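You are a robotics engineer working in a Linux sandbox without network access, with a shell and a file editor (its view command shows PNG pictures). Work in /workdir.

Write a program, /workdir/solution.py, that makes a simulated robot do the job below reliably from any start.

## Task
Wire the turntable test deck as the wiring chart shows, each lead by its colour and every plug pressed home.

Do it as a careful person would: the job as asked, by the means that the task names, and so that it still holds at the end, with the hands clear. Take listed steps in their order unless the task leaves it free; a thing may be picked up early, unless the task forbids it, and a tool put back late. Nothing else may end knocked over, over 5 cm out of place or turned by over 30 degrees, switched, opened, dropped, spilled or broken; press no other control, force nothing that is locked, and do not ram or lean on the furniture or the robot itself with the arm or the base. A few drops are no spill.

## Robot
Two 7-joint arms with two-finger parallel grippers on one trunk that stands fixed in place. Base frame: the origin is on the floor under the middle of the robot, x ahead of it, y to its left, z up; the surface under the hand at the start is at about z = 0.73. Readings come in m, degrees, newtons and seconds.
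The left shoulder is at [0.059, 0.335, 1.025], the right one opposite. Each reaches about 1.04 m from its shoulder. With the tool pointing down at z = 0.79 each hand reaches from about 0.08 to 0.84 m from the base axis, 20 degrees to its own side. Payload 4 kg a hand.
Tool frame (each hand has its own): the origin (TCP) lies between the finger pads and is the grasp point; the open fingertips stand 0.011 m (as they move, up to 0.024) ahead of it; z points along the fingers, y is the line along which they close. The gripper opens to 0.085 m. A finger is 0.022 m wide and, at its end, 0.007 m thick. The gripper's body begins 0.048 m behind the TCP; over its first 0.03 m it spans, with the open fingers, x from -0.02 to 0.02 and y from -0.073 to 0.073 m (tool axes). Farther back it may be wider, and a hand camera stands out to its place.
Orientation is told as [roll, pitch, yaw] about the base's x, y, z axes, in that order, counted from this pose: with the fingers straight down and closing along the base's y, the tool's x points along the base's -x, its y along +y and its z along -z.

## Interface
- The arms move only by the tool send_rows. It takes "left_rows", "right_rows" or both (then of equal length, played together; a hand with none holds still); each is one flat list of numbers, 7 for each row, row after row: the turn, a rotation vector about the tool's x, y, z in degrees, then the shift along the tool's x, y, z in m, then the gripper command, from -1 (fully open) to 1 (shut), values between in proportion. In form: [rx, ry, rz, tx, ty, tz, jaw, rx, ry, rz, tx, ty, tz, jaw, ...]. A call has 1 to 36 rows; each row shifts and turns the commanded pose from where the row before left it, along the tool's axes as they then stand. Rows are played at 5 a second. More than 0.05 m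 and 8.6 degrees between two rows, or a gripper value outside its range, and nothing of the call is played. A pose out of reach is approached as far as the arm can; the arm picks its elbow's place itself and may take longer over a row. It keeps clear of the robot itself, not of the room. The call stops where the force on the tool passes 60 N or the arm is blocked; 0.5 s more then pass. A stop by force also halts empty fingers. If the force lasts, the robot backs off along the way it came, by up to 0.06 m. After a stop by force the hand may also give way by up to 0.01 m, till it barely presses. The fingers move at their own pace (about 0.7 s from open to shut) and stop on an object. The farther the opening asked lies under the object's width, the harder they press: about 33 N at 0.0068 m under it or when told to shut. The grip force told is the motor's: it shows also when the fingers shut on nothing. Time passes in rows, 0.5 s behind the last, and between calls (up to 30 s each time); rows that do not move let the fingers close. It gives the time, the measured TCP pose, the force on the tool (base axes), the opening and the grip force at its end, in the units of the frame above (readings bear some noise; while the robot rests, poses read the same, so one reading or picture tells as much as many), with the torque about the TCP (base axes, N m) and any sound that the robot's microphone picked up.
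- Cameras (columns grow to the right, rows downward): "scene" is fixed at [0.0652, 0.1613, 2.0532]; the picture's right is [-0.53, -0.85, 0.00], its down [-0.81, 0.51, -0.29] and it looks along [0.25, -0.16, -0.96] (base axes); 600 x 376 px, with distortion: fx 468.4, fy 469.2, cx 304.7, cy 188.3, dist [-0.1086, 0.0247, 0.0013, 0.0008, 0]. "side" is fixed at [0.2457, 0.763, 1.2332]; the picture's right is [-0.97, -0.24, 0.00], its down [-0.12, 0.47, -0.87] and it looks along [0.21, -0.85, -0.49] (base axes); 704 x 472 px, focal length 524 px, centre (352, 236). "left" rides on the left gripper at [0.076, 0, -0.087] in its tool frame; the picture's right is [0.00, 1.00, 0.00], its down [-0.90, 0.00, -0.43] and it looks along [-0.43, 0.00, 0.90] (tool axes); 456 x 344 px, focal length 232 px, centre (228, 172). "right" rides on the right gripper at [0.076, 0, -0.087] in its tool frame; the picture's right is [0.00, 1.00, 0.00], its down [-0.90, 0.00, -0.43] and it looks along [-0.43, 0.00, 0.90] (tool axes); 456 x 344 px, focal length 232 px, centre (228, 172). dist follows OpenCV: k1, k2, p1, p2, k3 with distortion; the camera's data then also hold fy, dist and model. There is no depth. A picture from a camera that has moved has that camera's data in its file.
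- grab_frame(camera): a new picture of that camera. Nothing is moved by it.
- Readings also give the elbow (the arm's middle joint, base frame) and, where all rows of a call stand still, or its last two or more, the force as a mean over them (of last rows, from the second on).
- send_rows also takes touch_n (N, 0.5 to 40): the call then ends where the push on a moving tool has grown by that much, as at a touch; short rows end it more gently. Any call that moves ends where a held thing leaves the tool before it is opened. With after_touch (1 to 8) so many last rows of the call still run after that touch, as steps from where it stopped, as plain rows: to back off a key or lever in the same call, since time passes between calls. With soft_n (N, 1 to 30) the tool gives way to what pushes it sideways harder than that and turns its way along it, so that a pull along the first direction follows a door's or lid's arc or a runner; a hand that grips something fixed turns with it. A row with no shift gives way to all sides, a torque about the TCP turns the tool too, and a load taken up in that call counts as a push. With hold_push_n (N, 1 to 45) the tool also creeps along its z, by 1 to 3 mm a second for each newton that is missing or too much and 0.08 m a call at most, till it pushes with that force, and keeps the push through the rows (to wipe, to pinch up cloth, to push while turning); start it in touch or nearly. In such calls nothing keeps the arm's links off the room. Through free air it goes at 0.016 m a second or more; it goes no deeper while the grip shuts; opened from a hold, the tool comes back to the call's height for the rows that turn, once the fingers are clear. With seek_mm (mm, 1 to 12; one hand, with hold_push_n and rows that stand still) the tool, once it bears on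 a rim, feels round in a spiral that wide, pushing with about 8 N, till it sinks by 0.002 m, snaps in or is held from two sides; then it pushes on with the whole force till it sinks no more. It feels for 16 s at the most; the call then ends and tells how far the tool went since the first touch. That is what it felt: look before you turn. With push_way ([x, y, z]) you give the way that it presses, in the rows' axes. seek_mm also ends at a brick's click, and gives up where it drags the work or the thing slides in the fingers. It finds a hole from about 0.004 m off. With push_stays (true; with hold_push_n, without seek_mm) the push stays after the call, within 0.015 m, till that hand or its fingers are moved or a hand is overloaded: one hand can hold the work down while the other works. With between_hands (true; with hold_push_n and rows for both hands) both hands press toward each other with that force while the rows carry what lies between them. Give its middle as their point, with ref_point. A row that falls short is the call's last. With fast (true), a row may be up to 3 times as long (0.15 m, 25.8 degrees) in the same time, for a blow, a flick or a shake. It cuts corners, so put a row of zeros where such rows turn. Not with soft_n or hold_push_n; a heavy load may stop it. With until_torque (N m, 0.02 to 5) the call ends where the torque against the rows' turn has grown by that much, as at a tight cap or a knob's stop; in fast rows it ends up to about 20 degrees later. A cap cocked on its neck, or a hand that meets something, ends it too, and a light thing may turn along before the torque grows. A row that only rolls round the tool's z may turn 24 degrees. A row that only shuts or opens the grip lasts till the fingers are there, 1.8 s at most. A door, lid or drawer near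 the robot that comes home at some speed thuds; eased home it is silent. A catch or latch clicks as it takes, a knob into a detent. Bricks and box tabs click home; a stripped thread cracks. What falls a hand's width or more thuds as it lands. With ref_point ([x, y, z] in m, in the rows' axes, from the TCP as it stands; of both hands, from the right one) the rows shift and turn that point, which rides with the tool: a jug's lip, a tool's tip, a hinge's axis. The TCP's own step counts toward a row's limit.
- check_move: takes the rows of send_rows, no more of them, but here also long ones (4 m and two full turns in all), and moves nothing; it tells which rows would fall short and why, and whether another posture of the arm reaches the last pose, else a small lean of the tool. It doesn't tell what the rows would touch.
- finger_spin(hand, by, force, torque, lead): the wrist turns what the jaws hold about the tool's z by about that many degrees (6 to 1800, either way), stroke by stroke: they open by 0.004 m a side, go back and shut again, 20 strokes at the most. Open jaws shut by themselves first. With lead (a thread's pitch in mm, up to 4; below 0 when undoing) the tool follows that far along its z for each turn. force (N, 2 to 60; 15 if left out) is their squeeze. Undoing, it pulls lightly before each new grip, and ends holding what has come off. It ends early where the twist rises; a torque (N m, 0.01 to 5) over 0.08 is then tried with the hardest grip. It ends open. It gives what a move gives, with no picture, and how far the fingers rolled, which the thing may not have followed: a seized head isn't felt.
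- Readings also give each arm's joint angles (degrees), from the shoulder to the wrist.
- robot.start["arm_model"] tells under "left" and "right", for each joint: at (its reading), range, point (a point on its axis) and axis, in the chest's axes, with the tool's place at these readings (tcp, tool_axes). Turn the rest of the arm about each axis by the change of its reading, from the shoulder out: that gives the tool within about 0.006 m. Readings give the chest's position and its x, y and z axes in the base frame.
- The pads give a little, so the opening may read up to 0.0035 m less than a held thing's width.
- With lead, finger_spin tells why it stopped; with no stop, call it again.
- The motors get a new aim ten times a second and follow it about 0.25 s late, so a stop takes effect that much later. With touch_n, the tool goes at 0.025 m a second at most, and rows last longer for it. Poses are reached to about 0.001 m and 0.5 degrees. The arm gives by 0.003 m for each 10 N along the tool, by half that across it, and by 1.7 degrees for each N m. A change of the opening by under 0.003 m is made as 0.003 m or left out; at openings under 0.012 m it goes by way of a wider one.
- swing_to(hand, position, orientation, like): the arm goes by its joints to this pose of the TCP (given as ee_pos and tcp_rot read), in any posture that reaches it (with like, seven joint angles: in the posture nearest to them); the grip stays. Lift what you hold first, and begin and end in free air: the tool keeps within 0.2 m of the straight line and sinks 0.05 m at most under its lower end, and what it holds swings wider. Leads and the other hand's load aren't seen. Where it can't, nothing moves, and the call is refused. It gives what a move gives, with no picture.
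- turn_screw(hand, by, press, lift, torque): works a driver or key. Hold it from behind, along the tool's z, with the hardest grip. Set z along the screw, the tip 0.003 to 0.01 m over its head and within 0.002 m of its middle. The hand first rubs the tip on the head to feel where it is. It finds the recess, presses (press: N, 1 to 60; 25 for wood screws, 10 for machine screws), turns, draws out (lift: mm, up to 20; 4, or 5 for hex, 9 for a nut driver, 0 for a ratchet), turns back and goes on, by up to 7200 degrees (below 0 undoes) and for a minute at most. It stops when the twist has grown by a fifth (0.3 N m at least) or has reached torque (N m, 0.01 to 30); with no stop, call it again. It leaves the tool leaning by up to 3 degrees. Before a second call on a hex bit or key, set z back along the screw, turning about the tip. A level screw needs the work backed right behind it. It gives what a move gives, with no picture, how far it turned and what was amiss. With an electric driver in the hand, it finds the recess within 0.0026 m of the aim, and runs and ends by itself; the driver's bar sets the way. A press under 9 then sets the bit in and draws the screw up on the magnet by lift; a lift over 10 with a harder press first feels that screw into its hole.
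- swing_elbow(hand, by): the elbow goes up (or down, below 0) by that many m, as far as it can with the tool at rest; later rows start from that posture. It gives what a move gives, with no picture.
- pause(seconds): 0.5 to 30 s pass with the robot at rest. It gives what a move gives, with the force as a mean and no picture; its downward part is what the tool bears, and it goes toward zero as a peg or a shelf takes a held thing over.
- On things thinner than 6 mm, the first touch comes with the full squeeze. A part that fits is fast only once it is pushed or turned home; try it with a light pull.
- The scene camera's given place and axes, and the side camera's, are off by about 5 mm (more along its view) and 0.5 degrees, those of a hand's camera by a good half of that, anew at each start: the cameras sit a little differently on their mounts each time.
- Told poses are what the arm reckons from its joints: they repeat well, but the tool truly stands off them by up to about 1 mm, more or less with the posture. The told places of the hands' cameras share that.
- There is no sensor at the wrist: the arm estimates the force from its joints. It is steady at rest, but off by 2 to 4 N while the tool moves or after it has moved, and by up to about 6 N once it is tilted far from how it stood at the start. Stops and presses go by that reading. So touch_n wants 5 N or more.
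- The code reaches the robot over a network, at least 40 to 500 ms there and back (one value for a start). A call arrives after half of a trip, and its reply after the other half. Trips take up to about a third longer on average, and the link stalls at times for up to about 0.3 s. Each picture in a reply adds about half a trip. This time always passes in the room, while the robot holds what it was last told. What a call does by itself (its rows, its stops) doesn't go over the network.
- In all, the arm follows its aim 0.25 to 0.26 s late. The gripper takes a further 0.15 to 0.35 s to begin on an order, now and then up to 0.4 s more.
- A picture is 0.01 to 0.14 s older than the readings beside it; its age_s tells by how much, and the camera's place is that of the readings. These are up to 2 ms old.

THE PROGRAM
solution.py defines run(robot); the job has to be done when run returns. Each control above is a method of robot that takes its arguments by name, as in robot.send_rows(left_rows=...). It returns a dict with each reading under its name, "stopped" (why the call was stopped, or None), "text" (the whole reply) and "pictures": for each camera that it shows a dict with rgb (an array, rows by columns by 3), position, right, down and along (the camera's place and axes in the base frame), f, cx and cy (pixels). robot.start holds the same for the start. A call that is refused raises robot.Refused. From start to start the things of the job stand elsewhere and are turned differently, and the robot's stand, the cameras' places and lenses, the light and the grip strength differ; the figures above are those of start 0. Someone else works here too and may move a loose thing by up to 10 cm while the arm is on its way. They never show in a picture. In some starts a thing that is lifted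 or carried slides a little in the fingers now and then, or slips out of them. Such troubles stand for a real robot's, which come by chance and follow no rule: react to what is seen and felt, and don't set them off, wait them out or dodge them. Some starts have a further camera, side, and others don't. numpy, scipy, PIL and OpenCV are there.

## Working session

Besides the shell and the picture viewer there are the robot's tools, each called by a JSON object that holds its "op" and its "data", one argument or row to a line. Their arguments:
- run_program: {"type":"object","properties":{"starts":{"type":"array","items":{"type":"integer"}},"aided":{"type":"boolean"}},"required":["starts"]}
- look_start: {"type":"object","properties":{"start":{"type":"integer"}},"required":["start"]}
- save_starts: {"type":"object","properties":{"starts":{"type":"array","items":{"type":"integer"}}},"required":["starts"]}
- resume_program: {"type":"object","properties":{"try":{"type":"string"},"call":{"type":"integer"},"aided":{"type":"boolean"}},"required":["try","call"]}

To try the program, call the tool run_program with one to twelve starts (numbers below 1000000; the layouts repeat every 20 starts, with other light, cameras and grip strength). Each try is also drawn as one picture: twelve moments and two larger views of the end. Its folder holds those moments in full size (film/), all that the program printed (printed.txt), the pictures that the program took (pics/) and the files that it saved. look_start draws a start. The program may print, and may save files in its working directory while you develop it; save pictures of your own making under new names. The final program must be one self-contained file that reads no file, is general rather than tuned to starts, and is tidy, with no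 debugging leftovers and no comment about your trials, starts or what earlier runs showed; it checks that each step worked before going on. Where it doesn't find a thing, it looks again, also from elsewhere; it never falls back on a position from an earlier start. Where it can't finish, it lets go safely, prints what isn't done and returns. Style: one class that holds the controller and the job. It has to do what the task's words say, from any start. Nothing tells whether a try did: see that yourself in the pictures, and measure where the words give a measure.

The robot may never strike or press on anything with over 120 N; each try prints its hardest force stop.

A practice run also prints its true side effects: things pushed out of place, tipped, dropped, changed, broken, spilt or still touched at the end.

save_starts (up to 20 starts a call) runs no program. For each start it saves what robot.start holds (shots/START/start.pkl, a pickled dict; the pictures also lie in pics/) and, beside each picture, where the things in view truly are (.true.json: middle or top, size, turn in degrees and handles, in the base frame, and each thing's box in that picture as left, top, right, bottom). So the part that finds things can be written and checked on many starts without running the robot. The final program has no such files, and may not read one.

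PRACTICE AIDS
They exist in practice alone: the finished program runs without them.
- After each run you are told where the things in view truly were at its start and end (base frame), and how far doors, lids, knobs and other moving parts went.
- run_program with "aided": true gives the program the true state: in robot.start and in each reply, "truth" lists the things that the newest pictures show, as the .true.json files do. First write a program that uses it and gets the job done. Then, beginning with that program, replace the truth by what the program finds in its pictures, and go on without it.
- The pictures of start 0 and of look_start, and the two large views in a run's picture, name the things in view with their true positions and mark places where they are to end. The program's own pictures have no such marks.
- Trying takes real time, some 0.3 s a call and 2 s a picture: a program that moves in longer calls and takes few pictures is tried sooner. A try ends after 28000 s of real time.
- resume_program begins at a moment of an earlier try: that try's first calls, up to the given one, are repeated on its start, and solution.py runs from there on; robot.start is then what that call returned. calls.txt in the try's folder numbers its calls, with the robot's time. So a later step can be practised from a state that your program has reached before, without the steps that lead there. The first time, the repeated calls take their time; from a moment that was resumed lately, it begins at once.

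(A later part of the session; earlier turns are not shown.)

```bash
cd /workdir && sed -n 330,760p dev/core.py
```

```text
        rows = [[*roll / count, 0, 0, 0, self.jaw[hand]] for _ in range(count)]
        if rows:
            self.aim[hand] = self.aim[hand][0], level
        while poses:
            part, poses = poses[:36 - len(rows)], poses[36 - len(rows):]
            rows += self.rows_through(self.aim[hand], part, self.jaw[hand])
            self.aim[hand], self.pose[hand] = (part[-1][:3], self.turn(part[-1])), part[-1]
            if not self.send(hand, rows, **options):
                return False
            rows = []
        return True

    def go(self, hand, *ways, **options):
        """A move that has to arrive."""
        if not self.move(hand, *ways, **options):
            raise Trouble(f"the {hand} hand was stopped: {self.reading['stopped']}")
        place, axes = self.measured(hand)
        if np.linalg.norm(place - ways[-1][:3]) > 0.006 or np.abs(axes - self.turn(ways[-1])).max() > 0.05:
            self.note("short", ways[-1], np.round((place - ways[-1][:3]) * 1000, 1), np.abs(axes - self.turn(ways[-1])).max(), self.reading[f"{hand}_joint angles"], self.reading["text"][-420:-100].replace("\n", " "))
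            raise Trouble(f"the {hand} hand fell short")

    def in_reach(self, hand, ways):
        """Asks the robot whether it would follow a path from where the hand is."""
        rows = self.rows_through(self.aim[hand], self.steps(self.pose[hand], ways, 0.25, 20), self.jaw[hand])
        try:
            reply = self.robot.check_move(**{f"{hand}_rows": [float(v) for row in rows[:36] for v in row]})
        except self.robot.Refused:
            return False
        return "fall short" not in reply["text"]

    def set_jaw(self, hand, gap):
        self.jaw[hand] = 1 - 2 * gap / WIDE
        self.send(hand, [[0] * 6 + [self.jaw[hand]]] * 3)
        return self.reading[f"{hand}_finger_gap"]

    def overhead(self, start, goal):
        """A way from one pose to another over all that stands on the deck."""
        if np.linalg.norm(goal[:2] - start[:2]) < 0.03 and abs(goal[4] - start[4]) < 15:
            return [goal]
        level = max(0.90, min(start[2], goal[2]))
        return [self.raised(start, max(0, level - start[2])), self.raised(goal, max(0, level - goal[2])), goal]

    def swing(self, hand, pose, joints):
        """Goes to a pose in free air by the joints, into the posture nearest to the given one."""
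        try:
            self.reading = self.robot.swing_to(hand=hand, position=[float(v) for v in pose[:3]],
                                               orientation=[0, float(pose[3]), float(self.wrapped(pose[4]))],
                                               like=[float(angle) for angle in np.degrees(joints)])
        except self.robot.Refused as refusal:
            self.note("swing refused", hand, refusal)
            return False
        self.resume(hand, pose[4])
        return not self.reading["stopped"]

    def park(self, hand):
        """Lifts a hand to its side of the bench and gives the arm its usual posture back."""
        parked = PARKED[hand]
        if np.abs(self.pose[hand] - parked).max() < 1e-6:
            return
        if self.pose[hand][2] < TRAVEL - 0.03:
            self.move(hand, self.raised(self.pose[hand], TRAVEL - self.pose[hand][2]))
        self.jaw[hand] = -1.0
        between = np.array([0.36, 0.36 * SIDES[hand], 1.03, 0, (self.pose[hand][4] + parked[4]) / 2])
        if self.in_reach(hand, [between, parked]):
            self.move(hand, between, parked)
        usual = np.radians(PARKED_JOINTS)
        elbow = np.linalg.norm(self.chain(hand, usual)[2][3] - self.reading[f"{hand}_elbow"])
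        if elbow > 0.07 or np.abs(self.joints(hand) - usual)[3:].max() > 0.5 or np.abs(self.pose[hand] - parked).max() > 0.01:
            self.note("swing", hand, round(elbow, 3))
            if not self.swing(hand, parked, usual):
                self.move(hand, between)
                self.swing(hand, parked, usual)
            self.move(hand, parked)
        self.parked[hand] = self.joints(hand)

    def take_turn(self, hand):
        for other in SIDES:
            if other != hand:
                self.park(other)

    def visit(self, hand, pose):
        """Takes a picture from a pose, if the hand can get there."""
        self.take_turn(hand)
        ways = self.overhead(self.pose[hand], pose)
        if not self.rehearse(hand, self.joints(hand), self.pose[hand], ways, self.height_map(), WIDE):
            return []
        if not self.in_reach(hand, ways):
            return []
        if not self.move(hand, *ways):
            raise Trouble(f"the {hand} hand was stopped: {self.reading['stopped']}")
        return [self.look(hand)]

    # ---- pictures

    def look(self, hand):
        picture = self.robot.grab_frame(camera=hand)["pictures"][hand]
        u, _, v = np.linalg.svd(np.array([picture["right"], picture["down"], picture["along"]]).T)
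        return SimpleNamespace(hand=hand, rgb=np.asarray(picture["rgb"], np.float32), axes=u @ v,
                               place=np.array(picture["position"]), f=picture["f"], tints=None,
                               centre=np.array([picture["cx"], picture["cy"]]) - 0.5,
                               gap=self.reading[f"{hand}_finger_gap"])

    @staticmethod
    def unhidden(view):
        """1 for the pixels that the fingers leave free, else 0."""
        rows, columns = np.indices(view.rgb.shape[:2])
        between = abs(columns - view.centre[0]) < view.f * (view.gap / 2 - 0.002) / 0.135
        return ((rows < FREE_ROWS) | (between & (rows < 300))).astype(np.float32)

    def viewpoint(self, target, pitch, yaw, distance):
        """The pose that shows a point in the part of the picture that the fingers leave free."""
        pose = np.array([0, 0, 0, pitch, yaw], float)
        pose[:3] = target - self.turn(pose) @ (CAMERA + distance * np.array([-0.2, 0, 0.98]))
        return pose

    def project(self, view, points, mount=None):
        mount = self.mount[view.hand] if mount is None else mount
        seen = ((points - view.place) @ view.axes - mount[:3]) @ cv2.Rodrigues(mount[3:])[0]
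        return seen[..., :2] / np.maximum(seen[..., 2:], 0.01) * view.f + view.centre

    @staticmethod
    def sample(image, pixels, outside=0.0):
        flat = pixels.astype(np.float32).reshape(-1, pixels.shape[-2], 2)
        return cv2.remap(image, flat, None, cv2.INTER_LINEAR, borderValue=outside).reshape(pixels.shape[:-1])

    def best_frame(self, evidence, xs, ys, yaws):
        """The level frame in which a thing's marks (view, image, points, weights) fit best."""
        grid = np.stack(np.meshgrid(xs, ys, [0.0], indexing="ij"), -1).reshape(-1, 1, 3)
        best, frame = -np.inf, None
        for yaw in np.radians(yaws):
            score = sum(self.sample(image, self.project(view, grid + self.placed((0, 0, yaw), points))) @ weights
                        for view, image, points, weights in evidence)
            score = cv2.GaussianBlur(score.reshape(len(xs), len(ys)), (0, 0), 1.0).ravel()
            if score.max() > best:
                best, frame = score.max(), np.array([*grid[score.argmax(), 0, :2], yaw])
        return frame, best

    # ---- the deck

    def find_deck(self, views):
        points, weights = [], []
        for offset, weight in ((-0.006, 1), (0.006, -1)):
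            a, b = DECK_HALF[0] + offset, DECK_HALF[1] + offset
            for t in np.linspace(-0.9, 0.9, 8):
                points += [(x, y, DECK_TOP) for x, y in ((a, t * b), (-a, t * b), (t * a, b), (t * a, -b))]
                weights += [weight / 128] * 4
        inside = [(a * DECK_HALF[0], b * DECK_HALF[1], DECK_TOP)
                  for a in np.linspace(-0.8, 0.8, 5) for b in np.linspace(-0.85, 0.85, 6)]
        points, weights = points + inside, weights + [0.5 / len(inside)] * len(inside)
        evidence = []
        for view in views:
            logs = np.log(cv2.GaussianBlur(view.rgb, (0, 0), 1) + 6)
            blueness = logs[..., 2] - logs[..., 0]
            table = np.median(blueness[:200][blueness[:200] > 0.15])
            grey = np.clip((table - blueness) / 0.25, 0, 1) * 2 - 1
            grey[FREE_ROWS:] = 0
            evidence.append((view, grey, points, np.array(weights)))
        return self.best_frame(evidence, np.arange(0.33, 0.67, 0.003), np.arange(-0.25, 0.25, 0.003), range(-15, 16, 3))

    def find_holes(self, view, radius):
        """The pixels of the sockets' holes, which may all lie that far from where they are expected."""
        x, y = np.mgrid[-140:141, -140:141] * 0.00025
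        disc = np.clip(np.hypot(x, y)[112:-112, 112:-112] * 1000 - 2.5, 0, 1).astype(np.float32)
        grey = view.rgb.mean(2)
        pixels, matches = {}, {}
        for name in SOCKETS:
            patch = self.project(view, self.socket(name) + np.stack([x, y, 0 * x], -1))
            match = cv2.matchTemplate(self.sample(grey, patch, 128.0), disc, cv2.TM_CCOEFF_NORMED)
            pixels[name] = u, v = np.moveaxis(patch[28:-28, 28:-28], -1, 0)
            matches[name] = match * ((u > 8) & (u < grey.shape[1] - 8) & (v > 8) & (v < FREE_ROWS))
        x, y = x[28:-28, 28:-28], y[28:-28, 28:-28]
        agreement = sum(cv2.dilate(np.maximum(match - 0.6, 0), np.ones((13, 13))) for match in matches.values())
        common = np.argmax(cv2.GaussianBlur(agreement, (0, 0), 3) * (np.hypot(x, y) < radius))
        near = np.hypot(x - x.flat[common], y - y.flat[common]) < 0.004
        best = {name: np.argmax(match * near) for name, match in matches.items()}
        return {name: np.array([axis.flat[i] for axis in pixels[name]])
                for name, i in best.items() if matches[name].flat[i] > 0.8}

    def calibrate(self, views):
        """Fits the deck's place and the cameras' seats on their mounts to the sockets' holes."""
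        doubt = np.tile(np.repeat([0.003, 0.005], 3), 2)
        for radius in (0.026, 0.002):
            found = [(view, self.find_holes(view, radius)) for view in views]
            sights = [(view, name, pixel) for view, holes in found if len(holes) > 2 for name, pixel in holes.items()]
            if min(sum(view.hand == hand for view, _, _ in sights) for hand in SIDES) < 10:
                return False

            def misfit(x):
                mounts = dict(zip(SIDES, x[3:].reshape(2, 6)))
                errors = [self.project(view, self.placed(x, [*SOCKETS[name], SOCKET_TOP]), mounts[view.hand]) - pixel
                          for view, name, pixel in sights]
                return np.r_[np.ravel(errors) / 0.5, x[3:] / doubt]

            fit = least_squares(misfit, np.concatenate([self.deck, *self.mount.values()]), loss="soft_l1", x_scale=0.001)
            self.deck, self.mount = fit.x[:3], dict(zip(SIDES, fit.x[3:].reshape(2, 6)))
        self.note("calibrated", len(sights), np.median(np.abs(fit.fun)), self.deck)
        return np.median(np.abs(fit.fun)) < 2

    def study_deck(self, attempt):
        """Finds the deck and its sockets; each further attempt looks from a little elsewhere."""
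        views = []
        for hand, side in SIDES.items():
            self.go(hand, np.array([0.47 - 0.04 * attempt, 0.2 * side, 1.06 + 0.03 * attempt, 10 - 4 * attempt, 0]))
            views.append(self.look(hand))
        self.deck, score = self.find_deck(views)
        if score < 0.5:
            raise Trouble("the deck was not found")
        self.map_bench()
        for view in views:
            self.tints(view)
        middle = self.placed(self.deck, [0, 0, SOCKET_TOP])
        views = []
        for hand, side in SIDES.items():
            for pitch, yaw, distance in ((10, 0, 0.24), (-10, 70, 0.24), (-5, 140, 0.26), (-25, 10, 0.23)):
                views += self.visit(hand, self.viewpoint(middle, pitch - 6 * attempt, (yaw + 12 * attempt) * side, distance))
        if not self.calibrate(views):
            raise Trouble("the sockets were not found")

    # ---- the chart

    @staticmethod
    def on_chart(points):
        """Where points of the deck's plan are drawn on the chart's sloping face, in the chart's frame."""
        points = np.asarray(points) * CHART_SCALE
        up = (points[..., 0] + CHART_MIDDLE) / np.hypot(CHART_RUN, CHART_HEIGHT)
        return np.stack([up * CHART_RUN, points[..., 1], TABLE + up * CHART_HEIGHT], -1)

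    def find_chart(self, views):
        """The chart's frame, from the parts and terminals that are printed on it."""
        points, weights = [], []
        ring = np.array([(np.cos(angle), np.sin(angle)) for angle in np.radians(range(20, 380, 45))])
        discs = [(at, 0.004, 0.011, 1) for at in SOCKETS.values()]
        discs += [(ROUND_PARTS[0][:2], 0.018, 0.031, 3), (ROUND_PARTS[2][:2], 0.009, 0.018, 2)]
        for middle, inner, outer, weight in discs:
            points += [*(middle + inner * ring), *(middle + outer * ring)]
            weights += [weight] * len(ring) + [-weight] * len(ring)
        points, weights = self.on_chart(points), np.array(weights) / np.sum(np.maximum(weights, 0))
        evidence = []
        for view in views:
            light = np.log(cv2.GaussianBlur(view.rgb.min(2), (0, 0), 1) + 6)
            paper = cv2.morphologyEx(light, cv2.MORPH_CLOSE, np.ones((55, 55)))
            evidence.append((view, np.clip((paper - light) / 0.5, 0, 1) * self.unhidden(view), points, weights / len(views)))
        frame, _ = self.best_frame(evidence, self.deck[0] + np.arange(0.05, 0.4, 0.006),
                                   self.deck[1] + np.arange(-0.25, 0.25, 0.006), range(-32, 33, 4))
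        near = np.arange(-0.014, 0.015, 0.002)
        return self.best_frame(evidence, frame[0] + near, frame[1] + near, np.degrees(frame[2]) + np.arange(-5, 5.5))

    def read_wiring(self, view):
        """For each colour, the two terminals that the chart joins with it."""
        wiring = {}
        for colour in COLOURS:
            tint = cv2.dilate(self.tints(view)[colour], np.ones((5, 5)))
            shown = {}
            for pair in combinations(SOCKETS, 2):
                line = self.placed(self.chart, self.on_chart(np.linspace(SOCKETS[pair[0]], SOCKETS[pair[1]], 20)))
                along = self.sample(tint, self.project(view, line[None]))[0]
                shown[pair] = min(along[0], along[-1], along.mean())
            wiring[colour] = max(shown, key=shown.get)
            if shown[wiring[colour]] < 0.6:
                raise Trouble(f"the chart's {colour} line was not read")
        if len({name for pair in wiring.values() for name in pair}) < 2 * len(wiring):
            raise Trouble("the chart was not read")
        return wiring

    def study_chart(self, attempt):
        hand = "left" if attempt % 2 else "right"
        self.chart = None
        views = self.visit(hand, np.array([0.42 - 0.02 * attempt, self.deck[1], 1.05, -42, 0]))
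        if not views:
            raise Trouble("the chart could not be looked at")
        frame, _ = self.find_chart(views)
        middle = self.placed(frame, self.on_chart([0, 0]))
        pose = self.viewpoint(middle, -45, np.degrees(frame[2]) / 2, 0.38)
        views += self.visit(hand, self.raised(pose, max(0, TRAVEL - pose[2])))
        self.chart, score = self.find_chart(views[-1:])
        self.note("chart", self.chart, score)
        if score < 0.35:
            raise Trouble("the chart was not found")
        self.wiring = self.read_wiring(views[-1])

    # ---- the plugs

    def tints(self, view):
        """How much each pixel shows each lead's colour, judged against the bench's own colour."""
        if view.tints is None:
            def ramp(values, none, full):
                return np.clip((values - none) / (full - none), 0, 1)

            free = self.unhidden(view)
            logs = np.log(view.rgb + 6)
            pixels = self.project(view, self.bench[None])
            seen = self.sample(free, pixels)[0] > 0.99
            if seen.sum() > 40:
                self.bench_colour[view.hand] = np.median(logs[tuple(np.rint(pixels[0, seen, ::-1].T).astype(int))], 0)
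            red, green, blue = np.moveaxis(logs - self.bench_colour[view.hand], -1, 0)
            warm, cool = red - green, blue - green
            bare = (free * (np.hypot(warm, cool) < 0.1) * (abs(blue) < 0.55)).astype(np.float32)
            dark = blue - cv2.GaussianBlur(bare * blue, (0, 0), 14) / (cv2.GaussianBlur(bare, (0, 0), 14) + 0.01)
            tints = {"red": ramp(warm, 0.3, 0.75) * ramp(cool, -0.75, -0.45),
                     "yellow": ramp(cool, -0.3, -0.8) * ramp(warm, 0.75, 0.55),
                     "blue": ramp(cool - warm, 0.1, 0.42),
                     "black": np.maximum(ramp(warm - cool, 0.05, 0.22) * ramp(dark, -0.05, -0.25), ramp(dark, -0.75, -1.15))
                     * ramp(warm, 0.5, 0.35) * ramp(cool, -0.55, -0.35) * ramp(cool - warm, 0.25, 0.1),
                     "any": np.maximum(np.hypot(warm, cool) > 0.2, dark < -0.75)}
            view.tints = {colour: (tint * free).astype(np.float32) for colour, tint in tints.items()}
        return view.tints

    def top_view(self, views, colour, level):
        """The map of a colour on a level plane, as the pictures together show it."""
        points = np.dstack([self.cells, np.full(MAP_SHAPE, level)])
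        total, weight = np.zeros(MAP_SHAPE), np.full(MAP_SHAPE, 1e-9)
        for view in views:
            pixels = self.project(view, points)
            rays = points - view.place
            sharpness = self.sample(self.unhidden(view), pixels) * (rays[..., 2] / np.sum(rays ** 2, -1)) ** 4
            total += sharpness * self.sample(self.tints(view)[colour], pixels)
            weight += sharpness
        return (total / weight).astype(np.float32)

    def plug_shapes(self, top, level):
        """The places where a colour's map has the outline of a plug, the likeliest first."""
        x, y = np.mgrid[-17:18, -17:18] * MAP_CELL
        scores = []
        for yaw in np.radians(np.arange(0, 360, 15)):
            back, side = x * np.cos(yaw) + y * np.sin(yaw), abs(y * np.cos(yaw) - x * np.sin(yaw))
            body = (abs(back) < 0.012) & (side < 0.0055)
            tail = (back > 0.015) & (back < 0.032) & (side < 0.002)
            flanks = (back > -0.02) & (back < 0.026) & (side > 0.0105) & (side < 0.015)
            front = (back > -0.028) & (back < -0.018) & (side < 0.006)
            kernel = sum(weight * part / part.sum() for weight, part in ((0.85, body), (0.25, tail), (-0.9, flanks), (-0.3, front)))
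            scores.append(cv2.filter2D(top, -1, kernel.astype(np.float32)))
        best, way = np.max(scores, 0), np.argmax(scores, 0)
        peaks = np.argwhere((best > 0.45) & (best == cv2.dilate(best, np.ones((9, 9)))))
        return sorted(((best[i, j], np.array([*self.cells[i, j], level, 0, way[i, j] * 15.0])) for i, j in peaks),
                      key=lambda shape: -shape[0])

    def plug_parts(self, plug, roll):
        """The corners of a plug's body and of the cone behind it."""
        axes = self.turn(plug * [1, 1, 1, -1, 1]) @ cv2.Rodrigues(np.radians([roll, 0.0, 0.0]))[0]
        return [part @ axes.T + plug[:3] for part in self.plug_model]

    def outside(self, view, parts, pixels):
        """How far each pixel lies outside the picture of the convex parts."""
        distances = []
        for part in parts:
            corners = self.project(view, part)
            corners = corners[cv2.convexHull(corners.astype(np.float32), returnPoints=False).ravel()]
            normals = (np.roll(corners, -1, 0) - corners) @ [[0, -1], [1, 0]]
            normals /= np.linalg.norm(normals, axis=1, keepdims=True) + 1e-9
            distances.append(np.max(pixels @ normals.T - np.sum(normals * corners, 1), 1))
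        return np.min(distances, 0)

    def fit_plug(self, views, colour, guess, doubt):
        """The lying plug whose outline suits the pictures best, and how well it does, from 0 to 1.

        The doubt is that of the guess's height and dip.  The plug's roll and the blur's spread are fitted along.
        """
        windows, shown = [], []
        for view in views:
            middle = self.project(view, guess[:3] - 0.005 * self.pointing(guess))
            reach = view.f * 0.030 / ((guess[:3] - view.place) @ view.axes[:, 2])
            rows, columns = np.nonzero(self.unhidden(view))
            near = np.hypot(columns - middle[0], rows - middle[1]) < reach
            if near.sum() > 1.5 * reach ** 2:
                windows.append((view, np.stack([columns[near], rows[near]], 1)))
                shown.append(self.tints(view)[colour][rows[near], columns[near]])
        if not windows:
            return guess, 0.0
        shown = np.concatenate(shown)
        floor = DECK_TOP if self.over_deck(guess[:3]) else TABLE
        expected, doubt = np.r_[guess, 0, 0], np.array([0.02, 0.02, *doubt, 60, 60, 0.3])

        def covers(parts, spread):
            distances = np.concatenate([self.outside(view, parts, pixels) for view, pixels in windows])
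            return 0.5 - 0.5 * np.tanh((distances - spread) / 1.1)

        def misfit(x):
            parts = self.plug_parts(x[:5], x[5])
            sunk = floor - min(parts[0][:, 2].min(), x[2] - (BODY / 2 + PIN) * np.sin(np.radians(x[3])) - 0.002)
            return np.r_[covers(parts, x[6]) - shown, (x - expected) / doubt, sunk / (0.0002 if sunk > 0 else 0.001)]

        fits = [least_squares(misfit, np.r_[guess, roll, 0], x_scale=[0.001, 0.001, 0.001, 3, 3, 10, 0.5], max_nfev=25,
                              ftol=1e-3) for roll in (-15, 15)]
        x = min(fits, key=lambda fit: fit.cost).x
        parts = self.plug_parts(x[:5], x[5])
        inner = covers(parts, 0) ** 2
        rim = np.maximum(covers([x[:3] + (parts[0] - x[:3]) * 1.5], x[6]) - covers(parts, x[6]), 0) ** 2
        return x[:5], float(inner @ shown / (inner.sum() + 1e-6) - rim @ shown / (rim.sum() + 1e-6))

    def survey(self, shift=0.0):
        """Looks over the bench from above and maps the cords, the lying plugs and the other things."""
        views = []
        for hand, side in SIDES.items():
            for out, pitch in ((0.30 - 2 * shift, 10), (0.19 - 2 * shift, -10)):
                at = self.placed(self.deck, [-0.08 + shift, out * side, 1.07])
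                views += self.visit(hand, np.array([*at, pitch, 0]))
        if not views:
            raise Trouble("the bench could not be looked over")
        self.things[:], self.lying = False, {}
        fixed = self.height_map().near > TABLE + 0.001
        on_bench = ~fixed & (self.cells[..., 0] > self.deck[0] - BENCH_EDGE + 0.006)
        covered = (self.top_view(views, "any", TABLE + 0.005) > 0.5) & on_bench
        covered &= cv2.dilate(fixed.astype(np.uint8), np.ones((21, 21))) == 0
        solid = cv2.morphologyEx(covered.astype(np.uint8), cv2.MORPH_OPEN, np.ones((9, 9)))
        _, labels, stats, _ = cv2.connectedComponentsWithStats(solid)
        self.things = (solid > 0) & (stats[labels, cv2.CC_STAT_AREA] * MAP_CELL ** 2 > 0.0011)
        on_bench &= cv2.dilate(self.things.astype(np.uint8), np.ones((15, 15))) == 0
        on_bench &= abs(self.cells[..., 1] - self.deck[1]) < 0.56
        for colour in COLOURS:
            self.cords[colour] = self.top_view(views, colour, TABLE + 0.002) * on_bench
            if self.open_sockets(colour):
                self.lying[colour] = self.find_plugs(views, colour, TABLE, on_bench)
        return views

    def find_plugs(self, views, colour, floor, where):
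        """The loose plugs of a colour that lie on a level, the surest first."""
        shapes = self.plug_shapes(self.top_view(views, colour, floor + 0.008), floor + THICK / 2)
        guesses = [guess for _, guess in shapes if self.cell_values(where, guess[:3])][:5]
        fits = [self.fit_plug(views, colour, guess, (0.002, 5)) for guess in guesses]
        plugs = []
        for plug, quality in sorted(fits, key=lambda fit: -fit[1]):
            if quality > 0.5 and all(np.linalg.norm(plug[:3] - other[:3]) > 0.02 for other in plugs):
                plugs.append(plug)
        self.note("found", colour, [(np.round(plug, 3).tolist(), round(quality, 2)) for plug, quality in fits])
        return plugs[:len(self.open_sockets(colour))]

    def inspect(self, colour):
        """Looks closely at the lying plugs of a colour, from two sides, and keeps those that are plugs indeed."""
        rough, sure = self.lying[colour], []
        while rough:
            group = [plug for plug in rough if np.linalg.norm(plug[:3] - rough[0][:3]) < 0.07]
```

```bash
cd /workdir && sed -n 760,1320p dev/core.py; cat dev/aid.py
```

```text
            group = [plug for plug in rough if np.linalg.norm(plug[:3] - rough[0][:3]) < 0.07]
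            rough = [plug for plug in rough if np.linalg.norm(plug[:3] - rough[0][:3]) >= 0.07]
            middle = np.mean(group, 0)[:3]
            hand = "left" if middle[1] > 0 else "right"
            views = []
            for pitch, yaw, distance in ((12, 0, 0.24), (-25, 0, 0.22), (-22, 90, 0.23), (-8, 45, 0.28), (0, 0, 0.33)):
                if len(views) < 3:
                    views += self.visit(hand, self.viewpoint(middle, pitch, yaw * SIDES[hand], distance))
            for guess in group:
                backwards = guess + np.r_[0.006 * self.pointing(guess), -2 * guess[3], 180]
                fits = [self.fit_plug(views, colour, start, (0.004, 10)) for start in (guess, backwards)]
                plug, quality = max(fits, key=lambda fit: fit[1])
                self.note("inspect", colour, np.round(plug, 4), [round(fit[1], 2) for fit in fits], self.error(colour, plug))
                self.keep("close", colour, views)
                if quality > 0.6:
                    sure.append(plug)
        self.lying[colour] = sure
        return sure

    def locate(self, colour):
        """The loose plugs of a colour; where none is seen on the bench, looks again from elsewhere and on the deck."""
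        for shift in (0.0, 0.05):
            views = self.survey(shift)
            if self.inspect(colour):
                break
        else:
            if len(self.open_sockets(colour)) == 2:
                on_deck = abs(self.height_map().near - DECK_TOP) < 0.001
                self.lying[colour] = self.find_plugs(views, colour, DECK_TOP, on_deck)
                self.inspect(colour)
        for hand in SIDES:
            self.park(hand)
        return self.lying[colour]

    def off_white(self, view, points):
        """How much darker or more coloured than the deck a picture is at these points."""
        light = np.log(view.rgb.min(2) + 6)
        around = self.strip(points.mean(0), np.array([1.0, 0, 0]), 0.02, 0.02, 0.02)
        white = np.percentile(self.sample(light, self.project(view, around)), 80)
        return self.sample(white - light, self.project(view, points[None]), 9.0)[0]

    def check_deck(self, attempt):
        """Looks at the deck from three sides and forgets each plug that no longer stands in its socket."""
        middle = self.placed(self.deck, [0, 0, SOCKET_TOP])
        views = []
        for hand, pitch, yaw in (("left", -22, 0), ("left", -18, 75), ("right", -18, -75)):
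            views += self.visit(hand, self.viewpoint(middle, pitch + 7 * attempt, yaw, 0.32))
        self.keep("deck", None, views)
        if not views:
            raise Trouble("the deck could not be looked at")
        self.popped = False
        for name in list(self.seated):
            body = self.socket(name) + np.outer(np.linspace(0.008, BODY - 0.002, 9), [0, 0, 1])
            self.note("stands", name, round(np.median(np.min([self.off_white(view, body) for view in views], 0)), 2))
            if np.median(np.min([self.off_white(view, body) for view in views], 0)) < 0.5:
                del self.seated[name]

    def pinches_cord(self, views, name):
        """Whether a cord comes out from under a seated plug, which it then keeps off its seat."""
        circle = np.array([(np.cos(angle), np.sin(angle), 0) for angle in np.radians(range(0, 360, 8))])
        ring = np.vstack([self.socket(name) + 0.011 * circle + [0, 0, rise] for rise in (0.0005, 0.002, 0.0035)])
        parts = [part for other, seat in self.seated.items()
                 for part in self.plug_parts(self.upright(other, seat.pose[4]), seat.roll)]
        for x, y, radius, top in ROUND_PARTS + [(x, y, max(sides), top) for x, y, *sides, top in SQUARE_PARTS]:
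            parts.append(np.vstack([self.placed(self.deck, [x, y, z]) + radius * circle for z in (DECK_TOP, top)]))
        told = np.any([self.outside(view, parts, self.project(view, ring)) > 2 for view in views[1:]], 0)
        score = np.max(np.min([self.off_white(view, ring) for view in views], 0), where=told, initial=0)
        self.note("pinch", name, round(score, 2), self.error_seat(name))
        return score > 0.7

    # ---- planning

    def open_sockets(self, colour):
        return [name for name in self.wiring[colour] if name not in self.seated]

    def tried_near(self, step, name, angle):
        """The cost of trying a step again at about the same angle."""
        return sum(2 * np.exp(-(self.wrapped(angle - key[2]) / 30) ** 2) * count
                   for key, count in self.tried.items() if key[:2] == (step, name))

    def litter(self, points, but=None):
        """How much of the bench at these points is covered by cords."""
        return sum(np.mean(self.cell_values(cords, points)) for colour, cords in self.cords.items() if colour != but)

    def strip(self, middle, along, back, forth, half_width):
        """Points over a level rectangle."""
        a, b = np.meshgrid(np.arange(-back, forth, 0.003), np.arange(-half_width, half_width, 0.003))
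        return middle + a[..., None] * along + b[..., None] * np.cross([0, 0, 1], along)

    def withdrawn(self, pose, by=0.04):
        return pose - by * np.r_[self.turn(pose)[:, 2], 0, 0]

    def hovering(self, grip):
        return self.raised(self.withdrawn(grip, 0.025), 0.025)

    def turns_for(self, hand, yaw):
        """The yaw as this wrist can reach it: the left one turns to the left, the right one to the right."""
        side = SIDES[hand]
        return side * ((side * yaw + 60) % 360 - 60)

    def landings(self, colour, source):
        """The ways to seat a lead's first plug so that the other trails on the bench, the best first."""
        room = self.height_map()
        raised = room.near > TABLE + 0.001
        for plug in self.lying.get(colour, []):
            raised &= np.linalg.norm(self.cells - plug[:2], axis=-1) > 0.025
        options = []
        for name, other in (self.wiring[colour], self.wiring[colour][::-1]):
            socket = self.socket(name)
            for way in range(-180, 180, 10):
                away = np.array([np.cos(np.radians(way)), np.sin(np.radians(way)), 0])
                rest = self.strip(socket + TRAIL * away, away, 0.05, 0.035, 0.035)
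                run = self.strip(socket + TRAIL * away, away, 0, TOUCHDOWN - TRAIL + 0.04, 0.04)
                blocked = np.mean(self.cell_values(raised, rest) | (rest[..., 0] < self.deck[0] - BENCH_EDGE))
                if blocked > 0.15:
                    continue
                cost = 20 * blocked + 10 * np.mean(self.cell_values(raised, run))
                cost += 2 * np.mean(run[..., 0] < self.deck[0] - BENCH_EDGE)
                cost += 40 * self.litter(rest, colour) + 20 * self.litter(run, colour)
                line = socket + np.outer(np.linspace(0.02, TRAIL, 30), away)
                cost += 2 * np.mean(self.cell_values(room.wide, line) > DECK_TOP + 0.013)
                cost += sum(1.5 * np.exp(-np.min(np.linalg.norm(line - self.socket(seated), axis=1)) ** 2 / 0.04 ** 2)
                            for seated in self.seated)
                transit = np.linspace(source, socket + TOUCHDOWN * away, 20)
                cost += 2 * np.linalg.norm((transit[-1] - source)[:2]) + 4 * np.mean([self.over_deck(at) for at in transit])
                cost += 1.5 * (SOCKETS[name][0] < SOCKETS[other][0])
                cost += self.tried_near("landing", name, way)
                options.append(SimpleNamespace(name=name, other=other, way=way, away=away, cost=cost))
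        return sorted(options, key=lambda option: option.cost)

    def workable_landings(self, colour, source):
        """The best few landings after which the trailing plug can be taken to its socket."""
        workable, examined = [], []
        for landing in self.landings(colour, source):
            if len(workable) >= 5 or len(examined) >= 12:
                break
            if any(other.name == landing.name and abs(self.wrapped(other.way - landing.way)) < 25 for other in examined):
                continue
            examined.append(landing)
            trailing = np.array([*(self.socket(landing.name) + TRAIL * landing.away)[:2], TABLE + 0.007, 0, landing.way + 180])
            self.seated[landing.name] = None
            route = self.plan_route(self.grips(trailing, SLANTS[:3]), [self.target(landing.other, self.socket(landing.name))], 30)
            del self.seated[landing.name]
            if route:
                landing.cost += route.cost / 2
                workable.append(landing)
        self.note("landings", [(each.name, each.way, round(each.cost, 2), each in workable) for each in examined])
        return workable

    @staticmethod
    def target(name, inward, aside=0.0, cost=0.0):
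        """A socket for a plug that has nothing to land: it rises towards a point, and may come in from the side."""
        return SimpleNamespace(name=name, way=None, away=None, inward=inward, aside=aside, cost=cost)

    def grips(self, plug, slants):
        """Each grip by which a hand gets to a lying plug."""
        room = self.height_map(plug)
        along = self.pointing(plug * [1, 1, 1, 0, 1])
        beside = [self.strip(plug[:3] + side * np.cross([0, 0, 0.015], along), along, 0.012, 0.016, 0.007) for side in (1, -1)]
        grips = []
        for slant in slants:
            hold = self.nominal_hold(slant)
            for hand in SIDES:
                turned = np.r_[plug[:4], self.turns_for(hand, plug[4])]
                pose = self.grip_pose(turned, hold)
                gap = next((gap for gap in (0.028, 0.023, 0.018) if self.is_clear(room, pose, gap)), None)
                if gap is None:
                    continue
                ways = self.overhead(PARKED[hand], self.hovering(pose)) + [self.raised(pose, 0.02), pose]
                outcome = self.rehearse(hand, self.parked[hand], PARKED[hand], ways, room, gap)
                if outcome:
                    key = ("grip", hand, slant, *np.rint(plug[:2] / 0.03))
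                    cost = outcome[1] + self.brushing(pose, gap) + (0.028 - gap) * 100 + abs(slant - 50) / 25
                    cost += 10 * self.litter(np.array(beside)) + 2 * self.tried[key]
                    grips.append(SimpleNamespace(hand=hand, plug=turned, hold=hold, pose=pose, gap=gap, room=room,
                                                 joints=outcome[0], cost=cost, key=key))
        return grips

    def grip_pose(self, plug, hold):
        """The tool's pose for taking a lying plug, with the fingers just off the bench."""
        pose = self.holding(plug, hold)
        lowest = self.hand_points(pose, THICK)[0][:, 2].min()
        return self.raised(pose, max(0, TABLE + 0.001 - lowest))

    def insertions(self, room, name, hold):
        """The tool's yaws at which a held plug can be pressed into a socket, each with its cost."""
        options = []
        for yaw in range(-180, 180, 15):
            pose = self.holding(self.upright(name, yaw), hold)
            if self.is_clear(room, self.raised(pose, -0.001), 0.022) and self.is_clear(room, self.withdrawn(pose), 0.022):
                options.append((self.brushing(pose, 0.022) + abs(yaw) / 180 + self.tried_near("press", name, yaw), yaw))
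        return options

    def carrying(self, plug, target, yaw, hold):
        """The tool's way from where a plug was taken to just over its socket.

        A first plug is lifted till the other hangs free, which is then set down and drawn towards the socket.
        A second plug goes over the cords that arch up from the deck.
        """
        over = self.upright(target.name, yaw, PIN + 0.04)
        if target.away is None:
            aside = np.r_[target.aside * self.turn(over)[:, 1], 0, 0]
            half = np.r_[0.55 * plug[:2] + 0.45 * target.inward[:2], CROSSING, (plug[3:] + over[3:]) / 2]
            plugs = [self.raised(plug, 0.04), half, self.raised(over + aside, CROSSING - over[2])]
            plugs += [self.raised(over + aside, -0.03), self.raised(over, -0.03)] if target.aside else [over]
        else:
            hang = 0.04 * np.array([np.cos(np.radians(yaw)), np.sin(np.radians(yaw)), 0])
            start = self.socket(target.name) + TOUCHDOWN * target.away - hang
            high = np.array([*start[:2], TABLE + 0.34, 60, yaw])
            lifted = np.array([*plug[:2], high[2], 45, plug[4]])
            plugs = [self.raised(plug, 0.04), lifted, high, np.array([*start[:2], TABLE + 0.26, 70, yaw]), over]
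        return [self.holding(at, hold) for at in plugs + [self.upright(target.name, yaw, PIN + 0.004)]]

    def routes(self, grips, targets):
        """Each way from one of the grips to one of the sockets, the likeliest first."""
        routes, insertions = [], {}
        for grip in grips:
            for target in targets:
                key = target.name, grip.hold.slant
                if key not in insertions:
                    insertions[key] = self.insertions(grip.room, target.name, grip.hold)
                for cost, yaw in insertions[key]:
                    yaw = self.turns_for(grip.hand, yaw)
                    across = 0 if target.way is None else abs(self.wrapped(yaw - target.way))
                    if across <= 125:
                        cost += grip.cost + target.cost + (across / 100) ** 2 + abs(yaw - grip.plug[4]) / 150
                        routes.append(SimpleNamespace(grip=grip, target=target, yaw=yaw, cost=cost))
        return sorted(routes, key=lambda route: route.cost)

    def plan_route(self, grips, targets, tries, ask=False):
        """The cheapest route that the arm can follow; with ask, the robot has to agree."""
        best = None
        for route in self.routes(grips, targets)[:tries]:
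            if best and route.cost >= best.cost:
                break
            grip = route.grip
            route.ways = self.carrying(grip.plug, route.target, route.yaw, grip.hold)
            outcome = self.rehearse(grip.hand, grip.joints, grip.pose, route.ways, grip.room, THICK)
            if outcome:
                route.cost += outcome[1]
                if (not best or route.cost < best.cost) and (not ask or self.in_reach(grip.hand, route.ways)):
                    best = route
        return best

    def plan_laying(self, grip, colour):
        """The way to a free place on the bench where a held plug can be laid down for a better grip."""
        partner = [name for name in self.wiring[colour] if name in self.seated]
        spots = []
        for x in np.arange(-0.20, 0.06, 0.02):
            for y in np.arange(-0.36, 0.37, 0.03):
                at = self.placed(self.deck, [x, y, TABLE + THICK / 2])
                yaw, cost = 0.0, 5 * np.linalg.norm(at - grip.plug[:3])
                if partner:
                    back = self.socket(partner[0]) - at
                    yaw = np.degrees(np.arctan2(back[1], back[0]))
                    if not 0.11 < np.hypot(*back[:2]) < TRAIL + 0.01:
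< truncated lines 257-307 >
...ways + [grip.pose]):
            raise Trouble("the plug is out of reach")
        self.jaw[hand] = 1 - 2 * grip.gap / WIDE
        self.go(hand, *ways)
        views = [self.look(hand)]
        plug, quality = self.fit_plug(views, colour, grip.plug, (0.0001, 0.3))
        self.note("hover", np.round((plug - grip.plug) * [1e3, 1e3, 1e3, 1, 1], 1), round(quality, 2), self.error(colour, plug))
        self.keep("hover", colour, views)
        if quality < 0.6 or np.linalg.norm(plug[:3] - grip.plug[:3]) > 0.008 or abs(plug[4] - grip.plug[4]) > 15:
            raise Trouble("the plug no longer lies where it was seen")
        pose = self.grip_pose(plug, grip.hold)
        self.go(hand, self.raised(pose, 0.02), stride=0.02)
        self.move(hand, pose, stride=0.005, touch_n=8)
        if self.pose[hand][2] > pose[2] + 0.003:
            raise Trouble("the fingers met something over the plug")
        self.lying[colour] = []
        self.close_on(hand, plug, colour)

    def carry(self, ways, lifting=0):
        """Moves the held plug and checks the grip; the legs that lift the lead stop where its cord catches."""
        hand = self.load.hand
        for leg, way in enumerate(ways):
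            self.go(hand, way, stride=0.02, swing=6, **({"touch_n": 16} if leg < lifting else {}))
            self.check_grip(hand)
            self.load.trail.append(way)

    def lay_down(self, ways=None):
        """Lays the held plug on a free part of the bench, or else back where it was taken."""
        hand = self.load.hand
        ways = ways or self.plan_laying(self.held(), self.load.colour)
        if ways is None or not self.in_reach(hand, ways):
            self.note("retrace")
            ways = self.load.trail[::-1]
        self.carry(ways[:-1] + [self.raised(ways[-1], 0.015)])
        self.move(hand, ways[-1], stride=0.005, touch_n=7)
        self.let_go(hand)

    def push_down(self, name):
        """Pushes the held plug straight into the socket under it and tells whether it clicked."""
        hand = self.load.hand
        depth = self.held().plug[2] - self.upright(name, 0)[2]
        self.move(hand, self.raised(self.pose[hand], -depth - 0.024), stride=0.004, touch_n=40)
        self.note("push", name, self.reading.get("heard"), np.round((self.held().plug[:3] - self.upright(name, 0)[:3]) * 1000, 1), str(self.reading["stopped"])[30:70])
        return self.heard("snap")

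    def press_home(self, name):
        """Feels for the hole, presses the held plug in and tells whether it clicked home."""
        hand, slant = self.load.hand, np.radians(self.load.hold.slant)
        over = self.pose[hand]
        for spiral in (5, 9):
            felt_in_vain = self.send(hand, [[0] * 6 + [1]] * 3, push_way=[float(np.sin(slant)), 0.0, float(np.cos(slant))],
                                     hold_push_n=32, seek_mm=spiral)
            self.resume(hand, over[4])
            clicked = self.heard("snap")
            miss = self.held().plug[:3] - self.upright(name, 0)[:3]
            self.note("press", name, self.reading.get("heard"), np.round(miss * 1000, 1), round(self.pose[hand][3] + self.load.hold.slant, 1), round(self.finger_level(hand) - SOCKET_TOP, 4), str(self.reading["stopped"])[30:70])
            self.check_grip(hand)
            if felt_in_vain:
                self.come_off(over)
            if (felt_in_vain or not clicked) and miss[2] < PIN - 0.0025 and np.hypot(*miss[:2]) < 0.009:
                clicked = self.push_down(name)
                self.check_grip(hand)
            if self.finger_level(hand) < SOCKET_TOP + 0.001 and (clicked or np.hypot(*miss[:2]) < 0.005):
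                self.take_higher(name)
                clicked = self.push_down(name) or clicked
                over = self.holding(self.upright(name, over[4], PIN + 0.006), self.load.hold)
            if clicked:
                return True
            self.come_off(over)
        return False

    def finger_level(self, hand):
        return self.hand_points(self.pose[hand], THICK)[0][:, 2].min()

    def come_off(self, over):
        """Lifts the held plug off a socket and sets it over the hole again."""
        hand = self.load.hand
        self.move(hand, self.raised(self.pose[hand], over[2] - self.pose[hand][2] + 0.012), stride=0.005)
        self.resume(hand, over[4])
        self.go(hand, over, stride=0.005)

    def take_higher(self, name):
        """Takes a plug that stands in a socket higher up, where it has slid so far that the fingers bear on the socket."""
        load = self.load
        hand, yaw = load.hand, self.pose[load.hand][4]
        self.note("higher", name)
        self.set_jaw(hand, 0.021)
        self.go(hand, self.holding(self.upright(name, yaw, 0.005), self.nominal_hold(load.hold.slant)), stride=0.004)
        self.close_on(hand, self.upright(name, yaw), load.colour)
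        self.load.trail = load.trail

    def insert(self, targets):
        """Brings the held plug to the best of the sockets, presses it home and looks whether it sits flush."""
        hand = self.load.hand
        route = self.plan_route([self.held()], targets, 150, ask=True)
        if route is None:
            raise Trouble("the socket is out of reach")
        name = route.target.name
        self.note("insert", hand, name, route.target.way, route.yaw, round(self.load.hold.slant, 1), getattr(route.target, "aside", ""))
        if route.target.way is not None:
            self.tried["landing", name, route.target.way] += 1
        self.carry(route.ways, 0 if route.target.way is None else 2)
        self.moment("over", hand, self.load.colour, self.load.hold)
        self.tried["press", name, route.yaw] += 1
        if not self.press_home(name):
            raise Trouble(f"the plug did not go home in {name}")
        pose = self.holding(self.upright(name, route.yaw, 0.002), self.nominal_hold(self.load.hold.slant))
        seat = self.seated[name] = SimpleNamespace(hand=hand, pose=pose, joints=self.joints(hand),
                                                   roll=self.grip_roll(hand) or 0, flush=True)
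        self.load = None
        self.set_jaw(hand, 0.022)
        views = []
        back = self.withdrawn(self.pose[hand])
        for way in (back, self.raised(self.hovering(back), 0.02), self.raised(self.hovering(back), 0.07)):
            self.move(hand, way, stride=0.015)
            views.append(self.look(hand))
        self.keep("seat", name, views)
        seat.flush = not self.pinches_cord(views, name)

    def unplug(self, name, colour):
        """Takes a seated plug as it was held when it went in, and draws it out."""
        seat = self.seated[name]
        hand = seat.hand
        ways = [self.hovering(self.withdrawn(seat.pose)), self.withdrawn(seat.pose)]
        if np.linalg.norm(self.pose[hand][:2] - ways[0][:2]) > 0.03:
            self.take_turn(hand)
            if not self.swing(hand, self.raised(ways[0], 0.07), seat.joints):
                raise Trouble(f"the plug in {name} is out of reach")
        self.jaw[hand] = 1 - 2 * 0.026 / WIDE
        self.go(hand, *ways, stride=0.02)
        self.go(hand, seat.pose, stride=0.005, touch_n=10)
        self.close_on(hand, self.upright(name, seat.pose[4], 0.001), colour)
        popped = self.popped
        self.go(hand, self.raised(seat.pose, 0.03), stride=0.003)
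        self.popped = popped
        del self.seated[name]
        self.check_grip(hand)

    def let_go(self, hand):
        """Opens the fingers a little and backs away."""
        self.load = None
        self.set_jaw(hand, 0.022)
        back = self.withdrawn(self.pose[hand])
        self.move(hand, back, self.hovering(back), stride=0.015)

    def stand_back(self):
        """Puts down what is held and takes both hands off the bench."""
        if self.load and self.grip_roll(self.load.hand) is not None:
            try:
                self.lay_down()
            except Trouble as trouble:
                self.note("TROUBLE laying", trouble)
                hand = self.load.hand
                self.move(hand, self.raised(self.pose[hand], TABLE - self.finger_level(hand)), stride=0.005, touch_n=8)
        self.load = None
        for hand in SIDES:
            if self.finger_level(hand) < TABLE + 0.08:
                self.let_go(hand)
            self.park(hand)

    # ---- the job

    def advance(self, colour):
        """Does one thing towards wiring a lead: seats a plug, lays one better, or lands the trailing one anew."""
        plugs = self.locate(colour)
        sockets = self.open_sockets(colour)
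        if len(sockets) == 2 and not plugs:
            raise Trouble("no plug was found")
        taken = [name for name in self.wiring[colour] if name in self.seated]
        targets = [self.target(sockets[0], self.socket(taken[0]))] if taken else self.workable_landings(colour, plugs[0][:3])
        route = self.plan_route([grip for plug in plugs for grip in self.grips(plug, SLANTS)], targets, 600)
        if route:
            self.note("plan", colour, route.target.name, route.target.way, route.grip.hand, route.grip.hold.slant, route.grip.gap, route.yaw, round(route.cost, 2))
            self.pick(route.grip, colour)
            self.insert(targets)
            return
        grips = sorted((grip for plug in plugs for grip in self.grips(plug, (90, 105, 75, 60))), key=lambda grip: grip.cost)
        grip = next((grip for grip in grips[:6] if self.plan_laying(grip, colour)), None)
        if grip and self.tried["laying", colour] < 3:
            self.note("relay", colour, grip.hand, grip.hold.slant)
            self.tried["laying", colour] += 1
            self.pick(grip, colour)
            self.lay_down()
        elif taken:
            self.note("unplug", colour, taken)
            self.replug(taken[0], colour)
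        else:
            raise Trouble("no plug can be taken")

    def replug(self, name, colour):
        """Draws a plug out and seats it by another way: a first plug with a new landing, a second from the side."""
        self.tried["replug", name] += 1
        self.unplug(name, colour)
        self.lying[colour] = []
        if len(self.open_sockets(colour)) == 2:
            self.insert(self.workable_landings(colour, self.socket(name)))
        else:
            side = 0.03 * (-1) ** self.tried["replug", name]
            self.insert([self.target(name, self.deck, aside, cost) for aside, cost in ((side, 0), (-side, 2), (0, 4))])

    def free_cords(self, colour):
        """Seats anew each plug of a lead that pinches a cord."""
        while True:
            pinching = [name for name in self.wiring[colour]
                        if name in self.seated and not self.seated[name].flush and self.tried["replug", name] < 5]
            if not pinching:
                return
            self.replug(pinching[0], colour)

    def persist(self, step):
        """Does a step that looks for something, from elsewhere if it fails."""
        for attempt in range(4):
            try:
                return step(attempt)
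            except (Trouble, self.robot.Refused) as trouble:
                self.note("TROUBLE", trouble)
                print(f"Looking again: {trouble}.")
        raise Trouble("looking again did not help")

    def wire(self, colour):
        """Works at one lead till both of its plugs are seated, or too many steps have been spent on it."""
        for _ in range(7):
            if not self.open_sockets(colour):
                return
            try:
                self.advance(colour)
                self.free_cords(colour)
            except (Trouble, self.robot.Refused) as trouble:
                self.note("TROUBLE", colour, trouble)
                print(f"The {colour} lead needs another go: {trouble}.")
            self.stand_back()
            if self.popped:
                self.persist(self.check_deck)

    def unfinished(self):
        return [f"the {colour} plug is not home in {name}" for colour, names in self.wiring.items() for name in names
                if name not in self.seated or not self.seated[name].flush]

    def work(self):
        faults = []
        try:
            self.persist(self.study_deck)
            self.persist(self.study_chart)
            self.map_bench()
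            for _ in range(3):
                for colour in sorted(COLOURS, key=lambda colour: -sum(SOCKETS[name][0] for name in self.wiring[colour])):
                    self.wire(colour)
                self.persist(self.check_deck)
                if not any(self.open_sockets(colour) for colour in COLOURS):
                    break
        except (Trouble, self.robot.Refused) as trouble:
            faults.append(f"the work was broken off, as {trouble}")
        self.stand_back()
        faults += self.unfinished()
        print("Not done: " + "; ".join(faults) + "." if faults else "The deck is wired as the chart shows.")

import pickle, time
np.set_printoptions(suppress=True,linewidth=250)
class Dev(DeckWiring):
    n=0
    t0=time.time()
    last_truth=None
    def note(self,*a):
        with open('log.txt','a') as f: print(f"[{self.reading['clock']:.0f} {time.time()-self.t0:.0f}]",*a,file=f)
    def __init__(self,robot):
        grab=robot.grab_frame
        def wrapped(**k):
            r=grab(**k); self.last_truth=r.get('truth'); return r
        self.grab=wrapped
        class R:
            def __getattr__(s,n): return wrapped if n=='grab_frame' else getattr(robot,n)
        super().__init__(R())
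    def true_at(self,colour,at):
        T=[t for t in (self.last_truth or []) if t['name']==colour+' plug']
        return min(T,key=lambda t:np.linalg.norm(np.array(t['centre'])-at),default=None)
    def error(self,colour,plug):
        t=self.true_at(colour,plug[:3])
        if t is None: return ''
        return f"err {np.round((plug[:3]+.005*self.pointing(plug)-t['centre'])*1e3,1)} yaw {(plug[4]-t['yaw']+45)%90-45:.0f} tilt {t['tilt']}"
    def error_seat(self,name):
        T=[t for t in (self.last_truth or []) if 'plug' in t['name']]
        t=min(T,key=lambda t:np.linalg.norm(np.array(t['centre'])-self.upright(name,0)[:3]),default=None)
        return '' if t is None else f"true z {round(t['centre'][2]*1000)-767} tilt {t['tilt']}"
    def keep(self,tag,colour,views,**more):
        self.n+=1
        V=[dict(vars(v),rgb=v.rgb.astype('u1'),tints=None) for v in views]
        if V: pickle.dump((V[0],V,dict(mount=self.mount,deck=self.deck,chart=self.chart,seated=dict(self.seated),wiring=self.wiring,colour=colour,bench=self.bench_colour,tool=self.measured(views[0].hand),**more),self.last_truth),open(f'v{self.n:03d}_{tag}.pkl','wb'))
    def moment(self,tag,hand=None,colour=None,hold=None):
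        if tag=='over':
            v=self.look(hand);self.keep(tag,colour,[v],hold=hold)
            self.note('inhand',self.error(colour,self.held().plug))
    def survey(self,*a):
        V=super().survey(*a); self.keep('survey',None,V); return V
def run(robot):
    Dev(robot).work()
```

```bash
cd /workdir && sed -n 1012,1070p dev/core.py
```

```text
                if partner:
                    back = self.socket(partner[0]) - at
                    yaw = np.degrees(np.arctan2(back[1], back[0]))
                    if not 0.11 < np.hypot(*back[:2]) < TRAIL + 0.01:
                        continue
                spot = np.array([*at, 0, self.turns_for(grip.hand, yaw)])
                around = self.strip(at, self.pointing(spot), 0.05, 0.03, 0.03)
                if (self.cell_values(grip.room.near, around).max() < TABLE + 0.001
                        and self.is_clear(grip.room, self.holding(spot, self.nominal_hold(SLANTS[1])), 0.04)):
                    spots.append((cost + 30 * self.litter(around, colour) + abs(spot[4] - grip.plug[4]) / 120, spot))
        for _, spot in sorted(spots, key=lambda option: option[0])[:30]:
            near = np.linalg.norm(spot[:2] - grip.plug[:2]) < 0.08
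            level = max(grip.plug[2] + 0.02, TABLE + (0.04 if near else 0.11))
            plugs = [np.r_[grip.plug[:2], level, grip.plug[3:]], np.r_[spot[:2], level, spot[3:]], self.raised(spot, 0.001)]
            ways = [self.holding(plug, grip.hold) for plug in plugs]
            if self.rehearse(grip.hand, grip.joints, grip.pose, ways, grip.room, THICK):
                return ways
        return None

    # ---- handling

    def grip_roll(self, hand):
        """The roll of the plug in the shut fingers: 0 if held by its faces, 45 if by its edges, else None."""
        gap = self.reading[f"{hand}_finger_gap"]
        return 0 if -0.002 < gap - THICK < 0.0025 else 45 if 0.0037 < gap - THICK < 0.0055 else None

    def check_grip(self, hand):
        if self.grip_roll(hand) is None:
            raise Trouble(f"the fingers are {self.reading[f'{hand}_finger_gap'] * 1000:.1f} mm apart, so they hold no plug")

    def held(self):
        """The grip as it is now, for planning onwards from here."""
        hand, hold = self.load.hand, self.load.hold
        pose = self.pose[hand]
        plug = np.array([*(pose[:3] + self.turn(pose) @ hold.middle), 90 - hold.slant - pose[3], pose[4]])
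        return SimpleNamespace(hand=hand, plug=plug, hold=hold, pose=pose, room=self.height_map(),
                               joints=self.joints(hand), cost=0.0)

    def close_on(self, hand, plug, colour):
        """Shuts the fingers on a plug and notes how it sits in them."""
        if self.set_jaw(hand, 0) > THICK + 0.0025:
            self.set_jaw(hand, 0.021)
            self.set_jaw(hand, 0)
        self.check_grip(hand)
        place, axes = self.measured(hand)
        middle, along = axes.T @ (plug[:3] - place), axes.T @ self.pointing(plug)
        hold = SimpleNamespace(slant=np.degrees(np.arctan2(along[0], along[2])), middle=middle * [1, 0, 1])
        self.load = SimpleNamespace(hand=hand, hold=hold, colour=colour, trail=[self.pose[hand]])

    def pick(self, grip, colour):
        """Takes a lying plug after a last look at it."""
        hand = grip.hand
        self.tried[grip.key] += 1
        ways = self.overhead(self.pose[hand], self.hovering(grip.pose))
        if not self.in_reach(hand, ways + [grip.pose]):
            raise Trouble("the plug is out of reach")
        self.jaw[hand] = 1 - 2 * grip.gap / WIDE
        self.go(hand, *ways)
        views = [self.look(hand)]
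```

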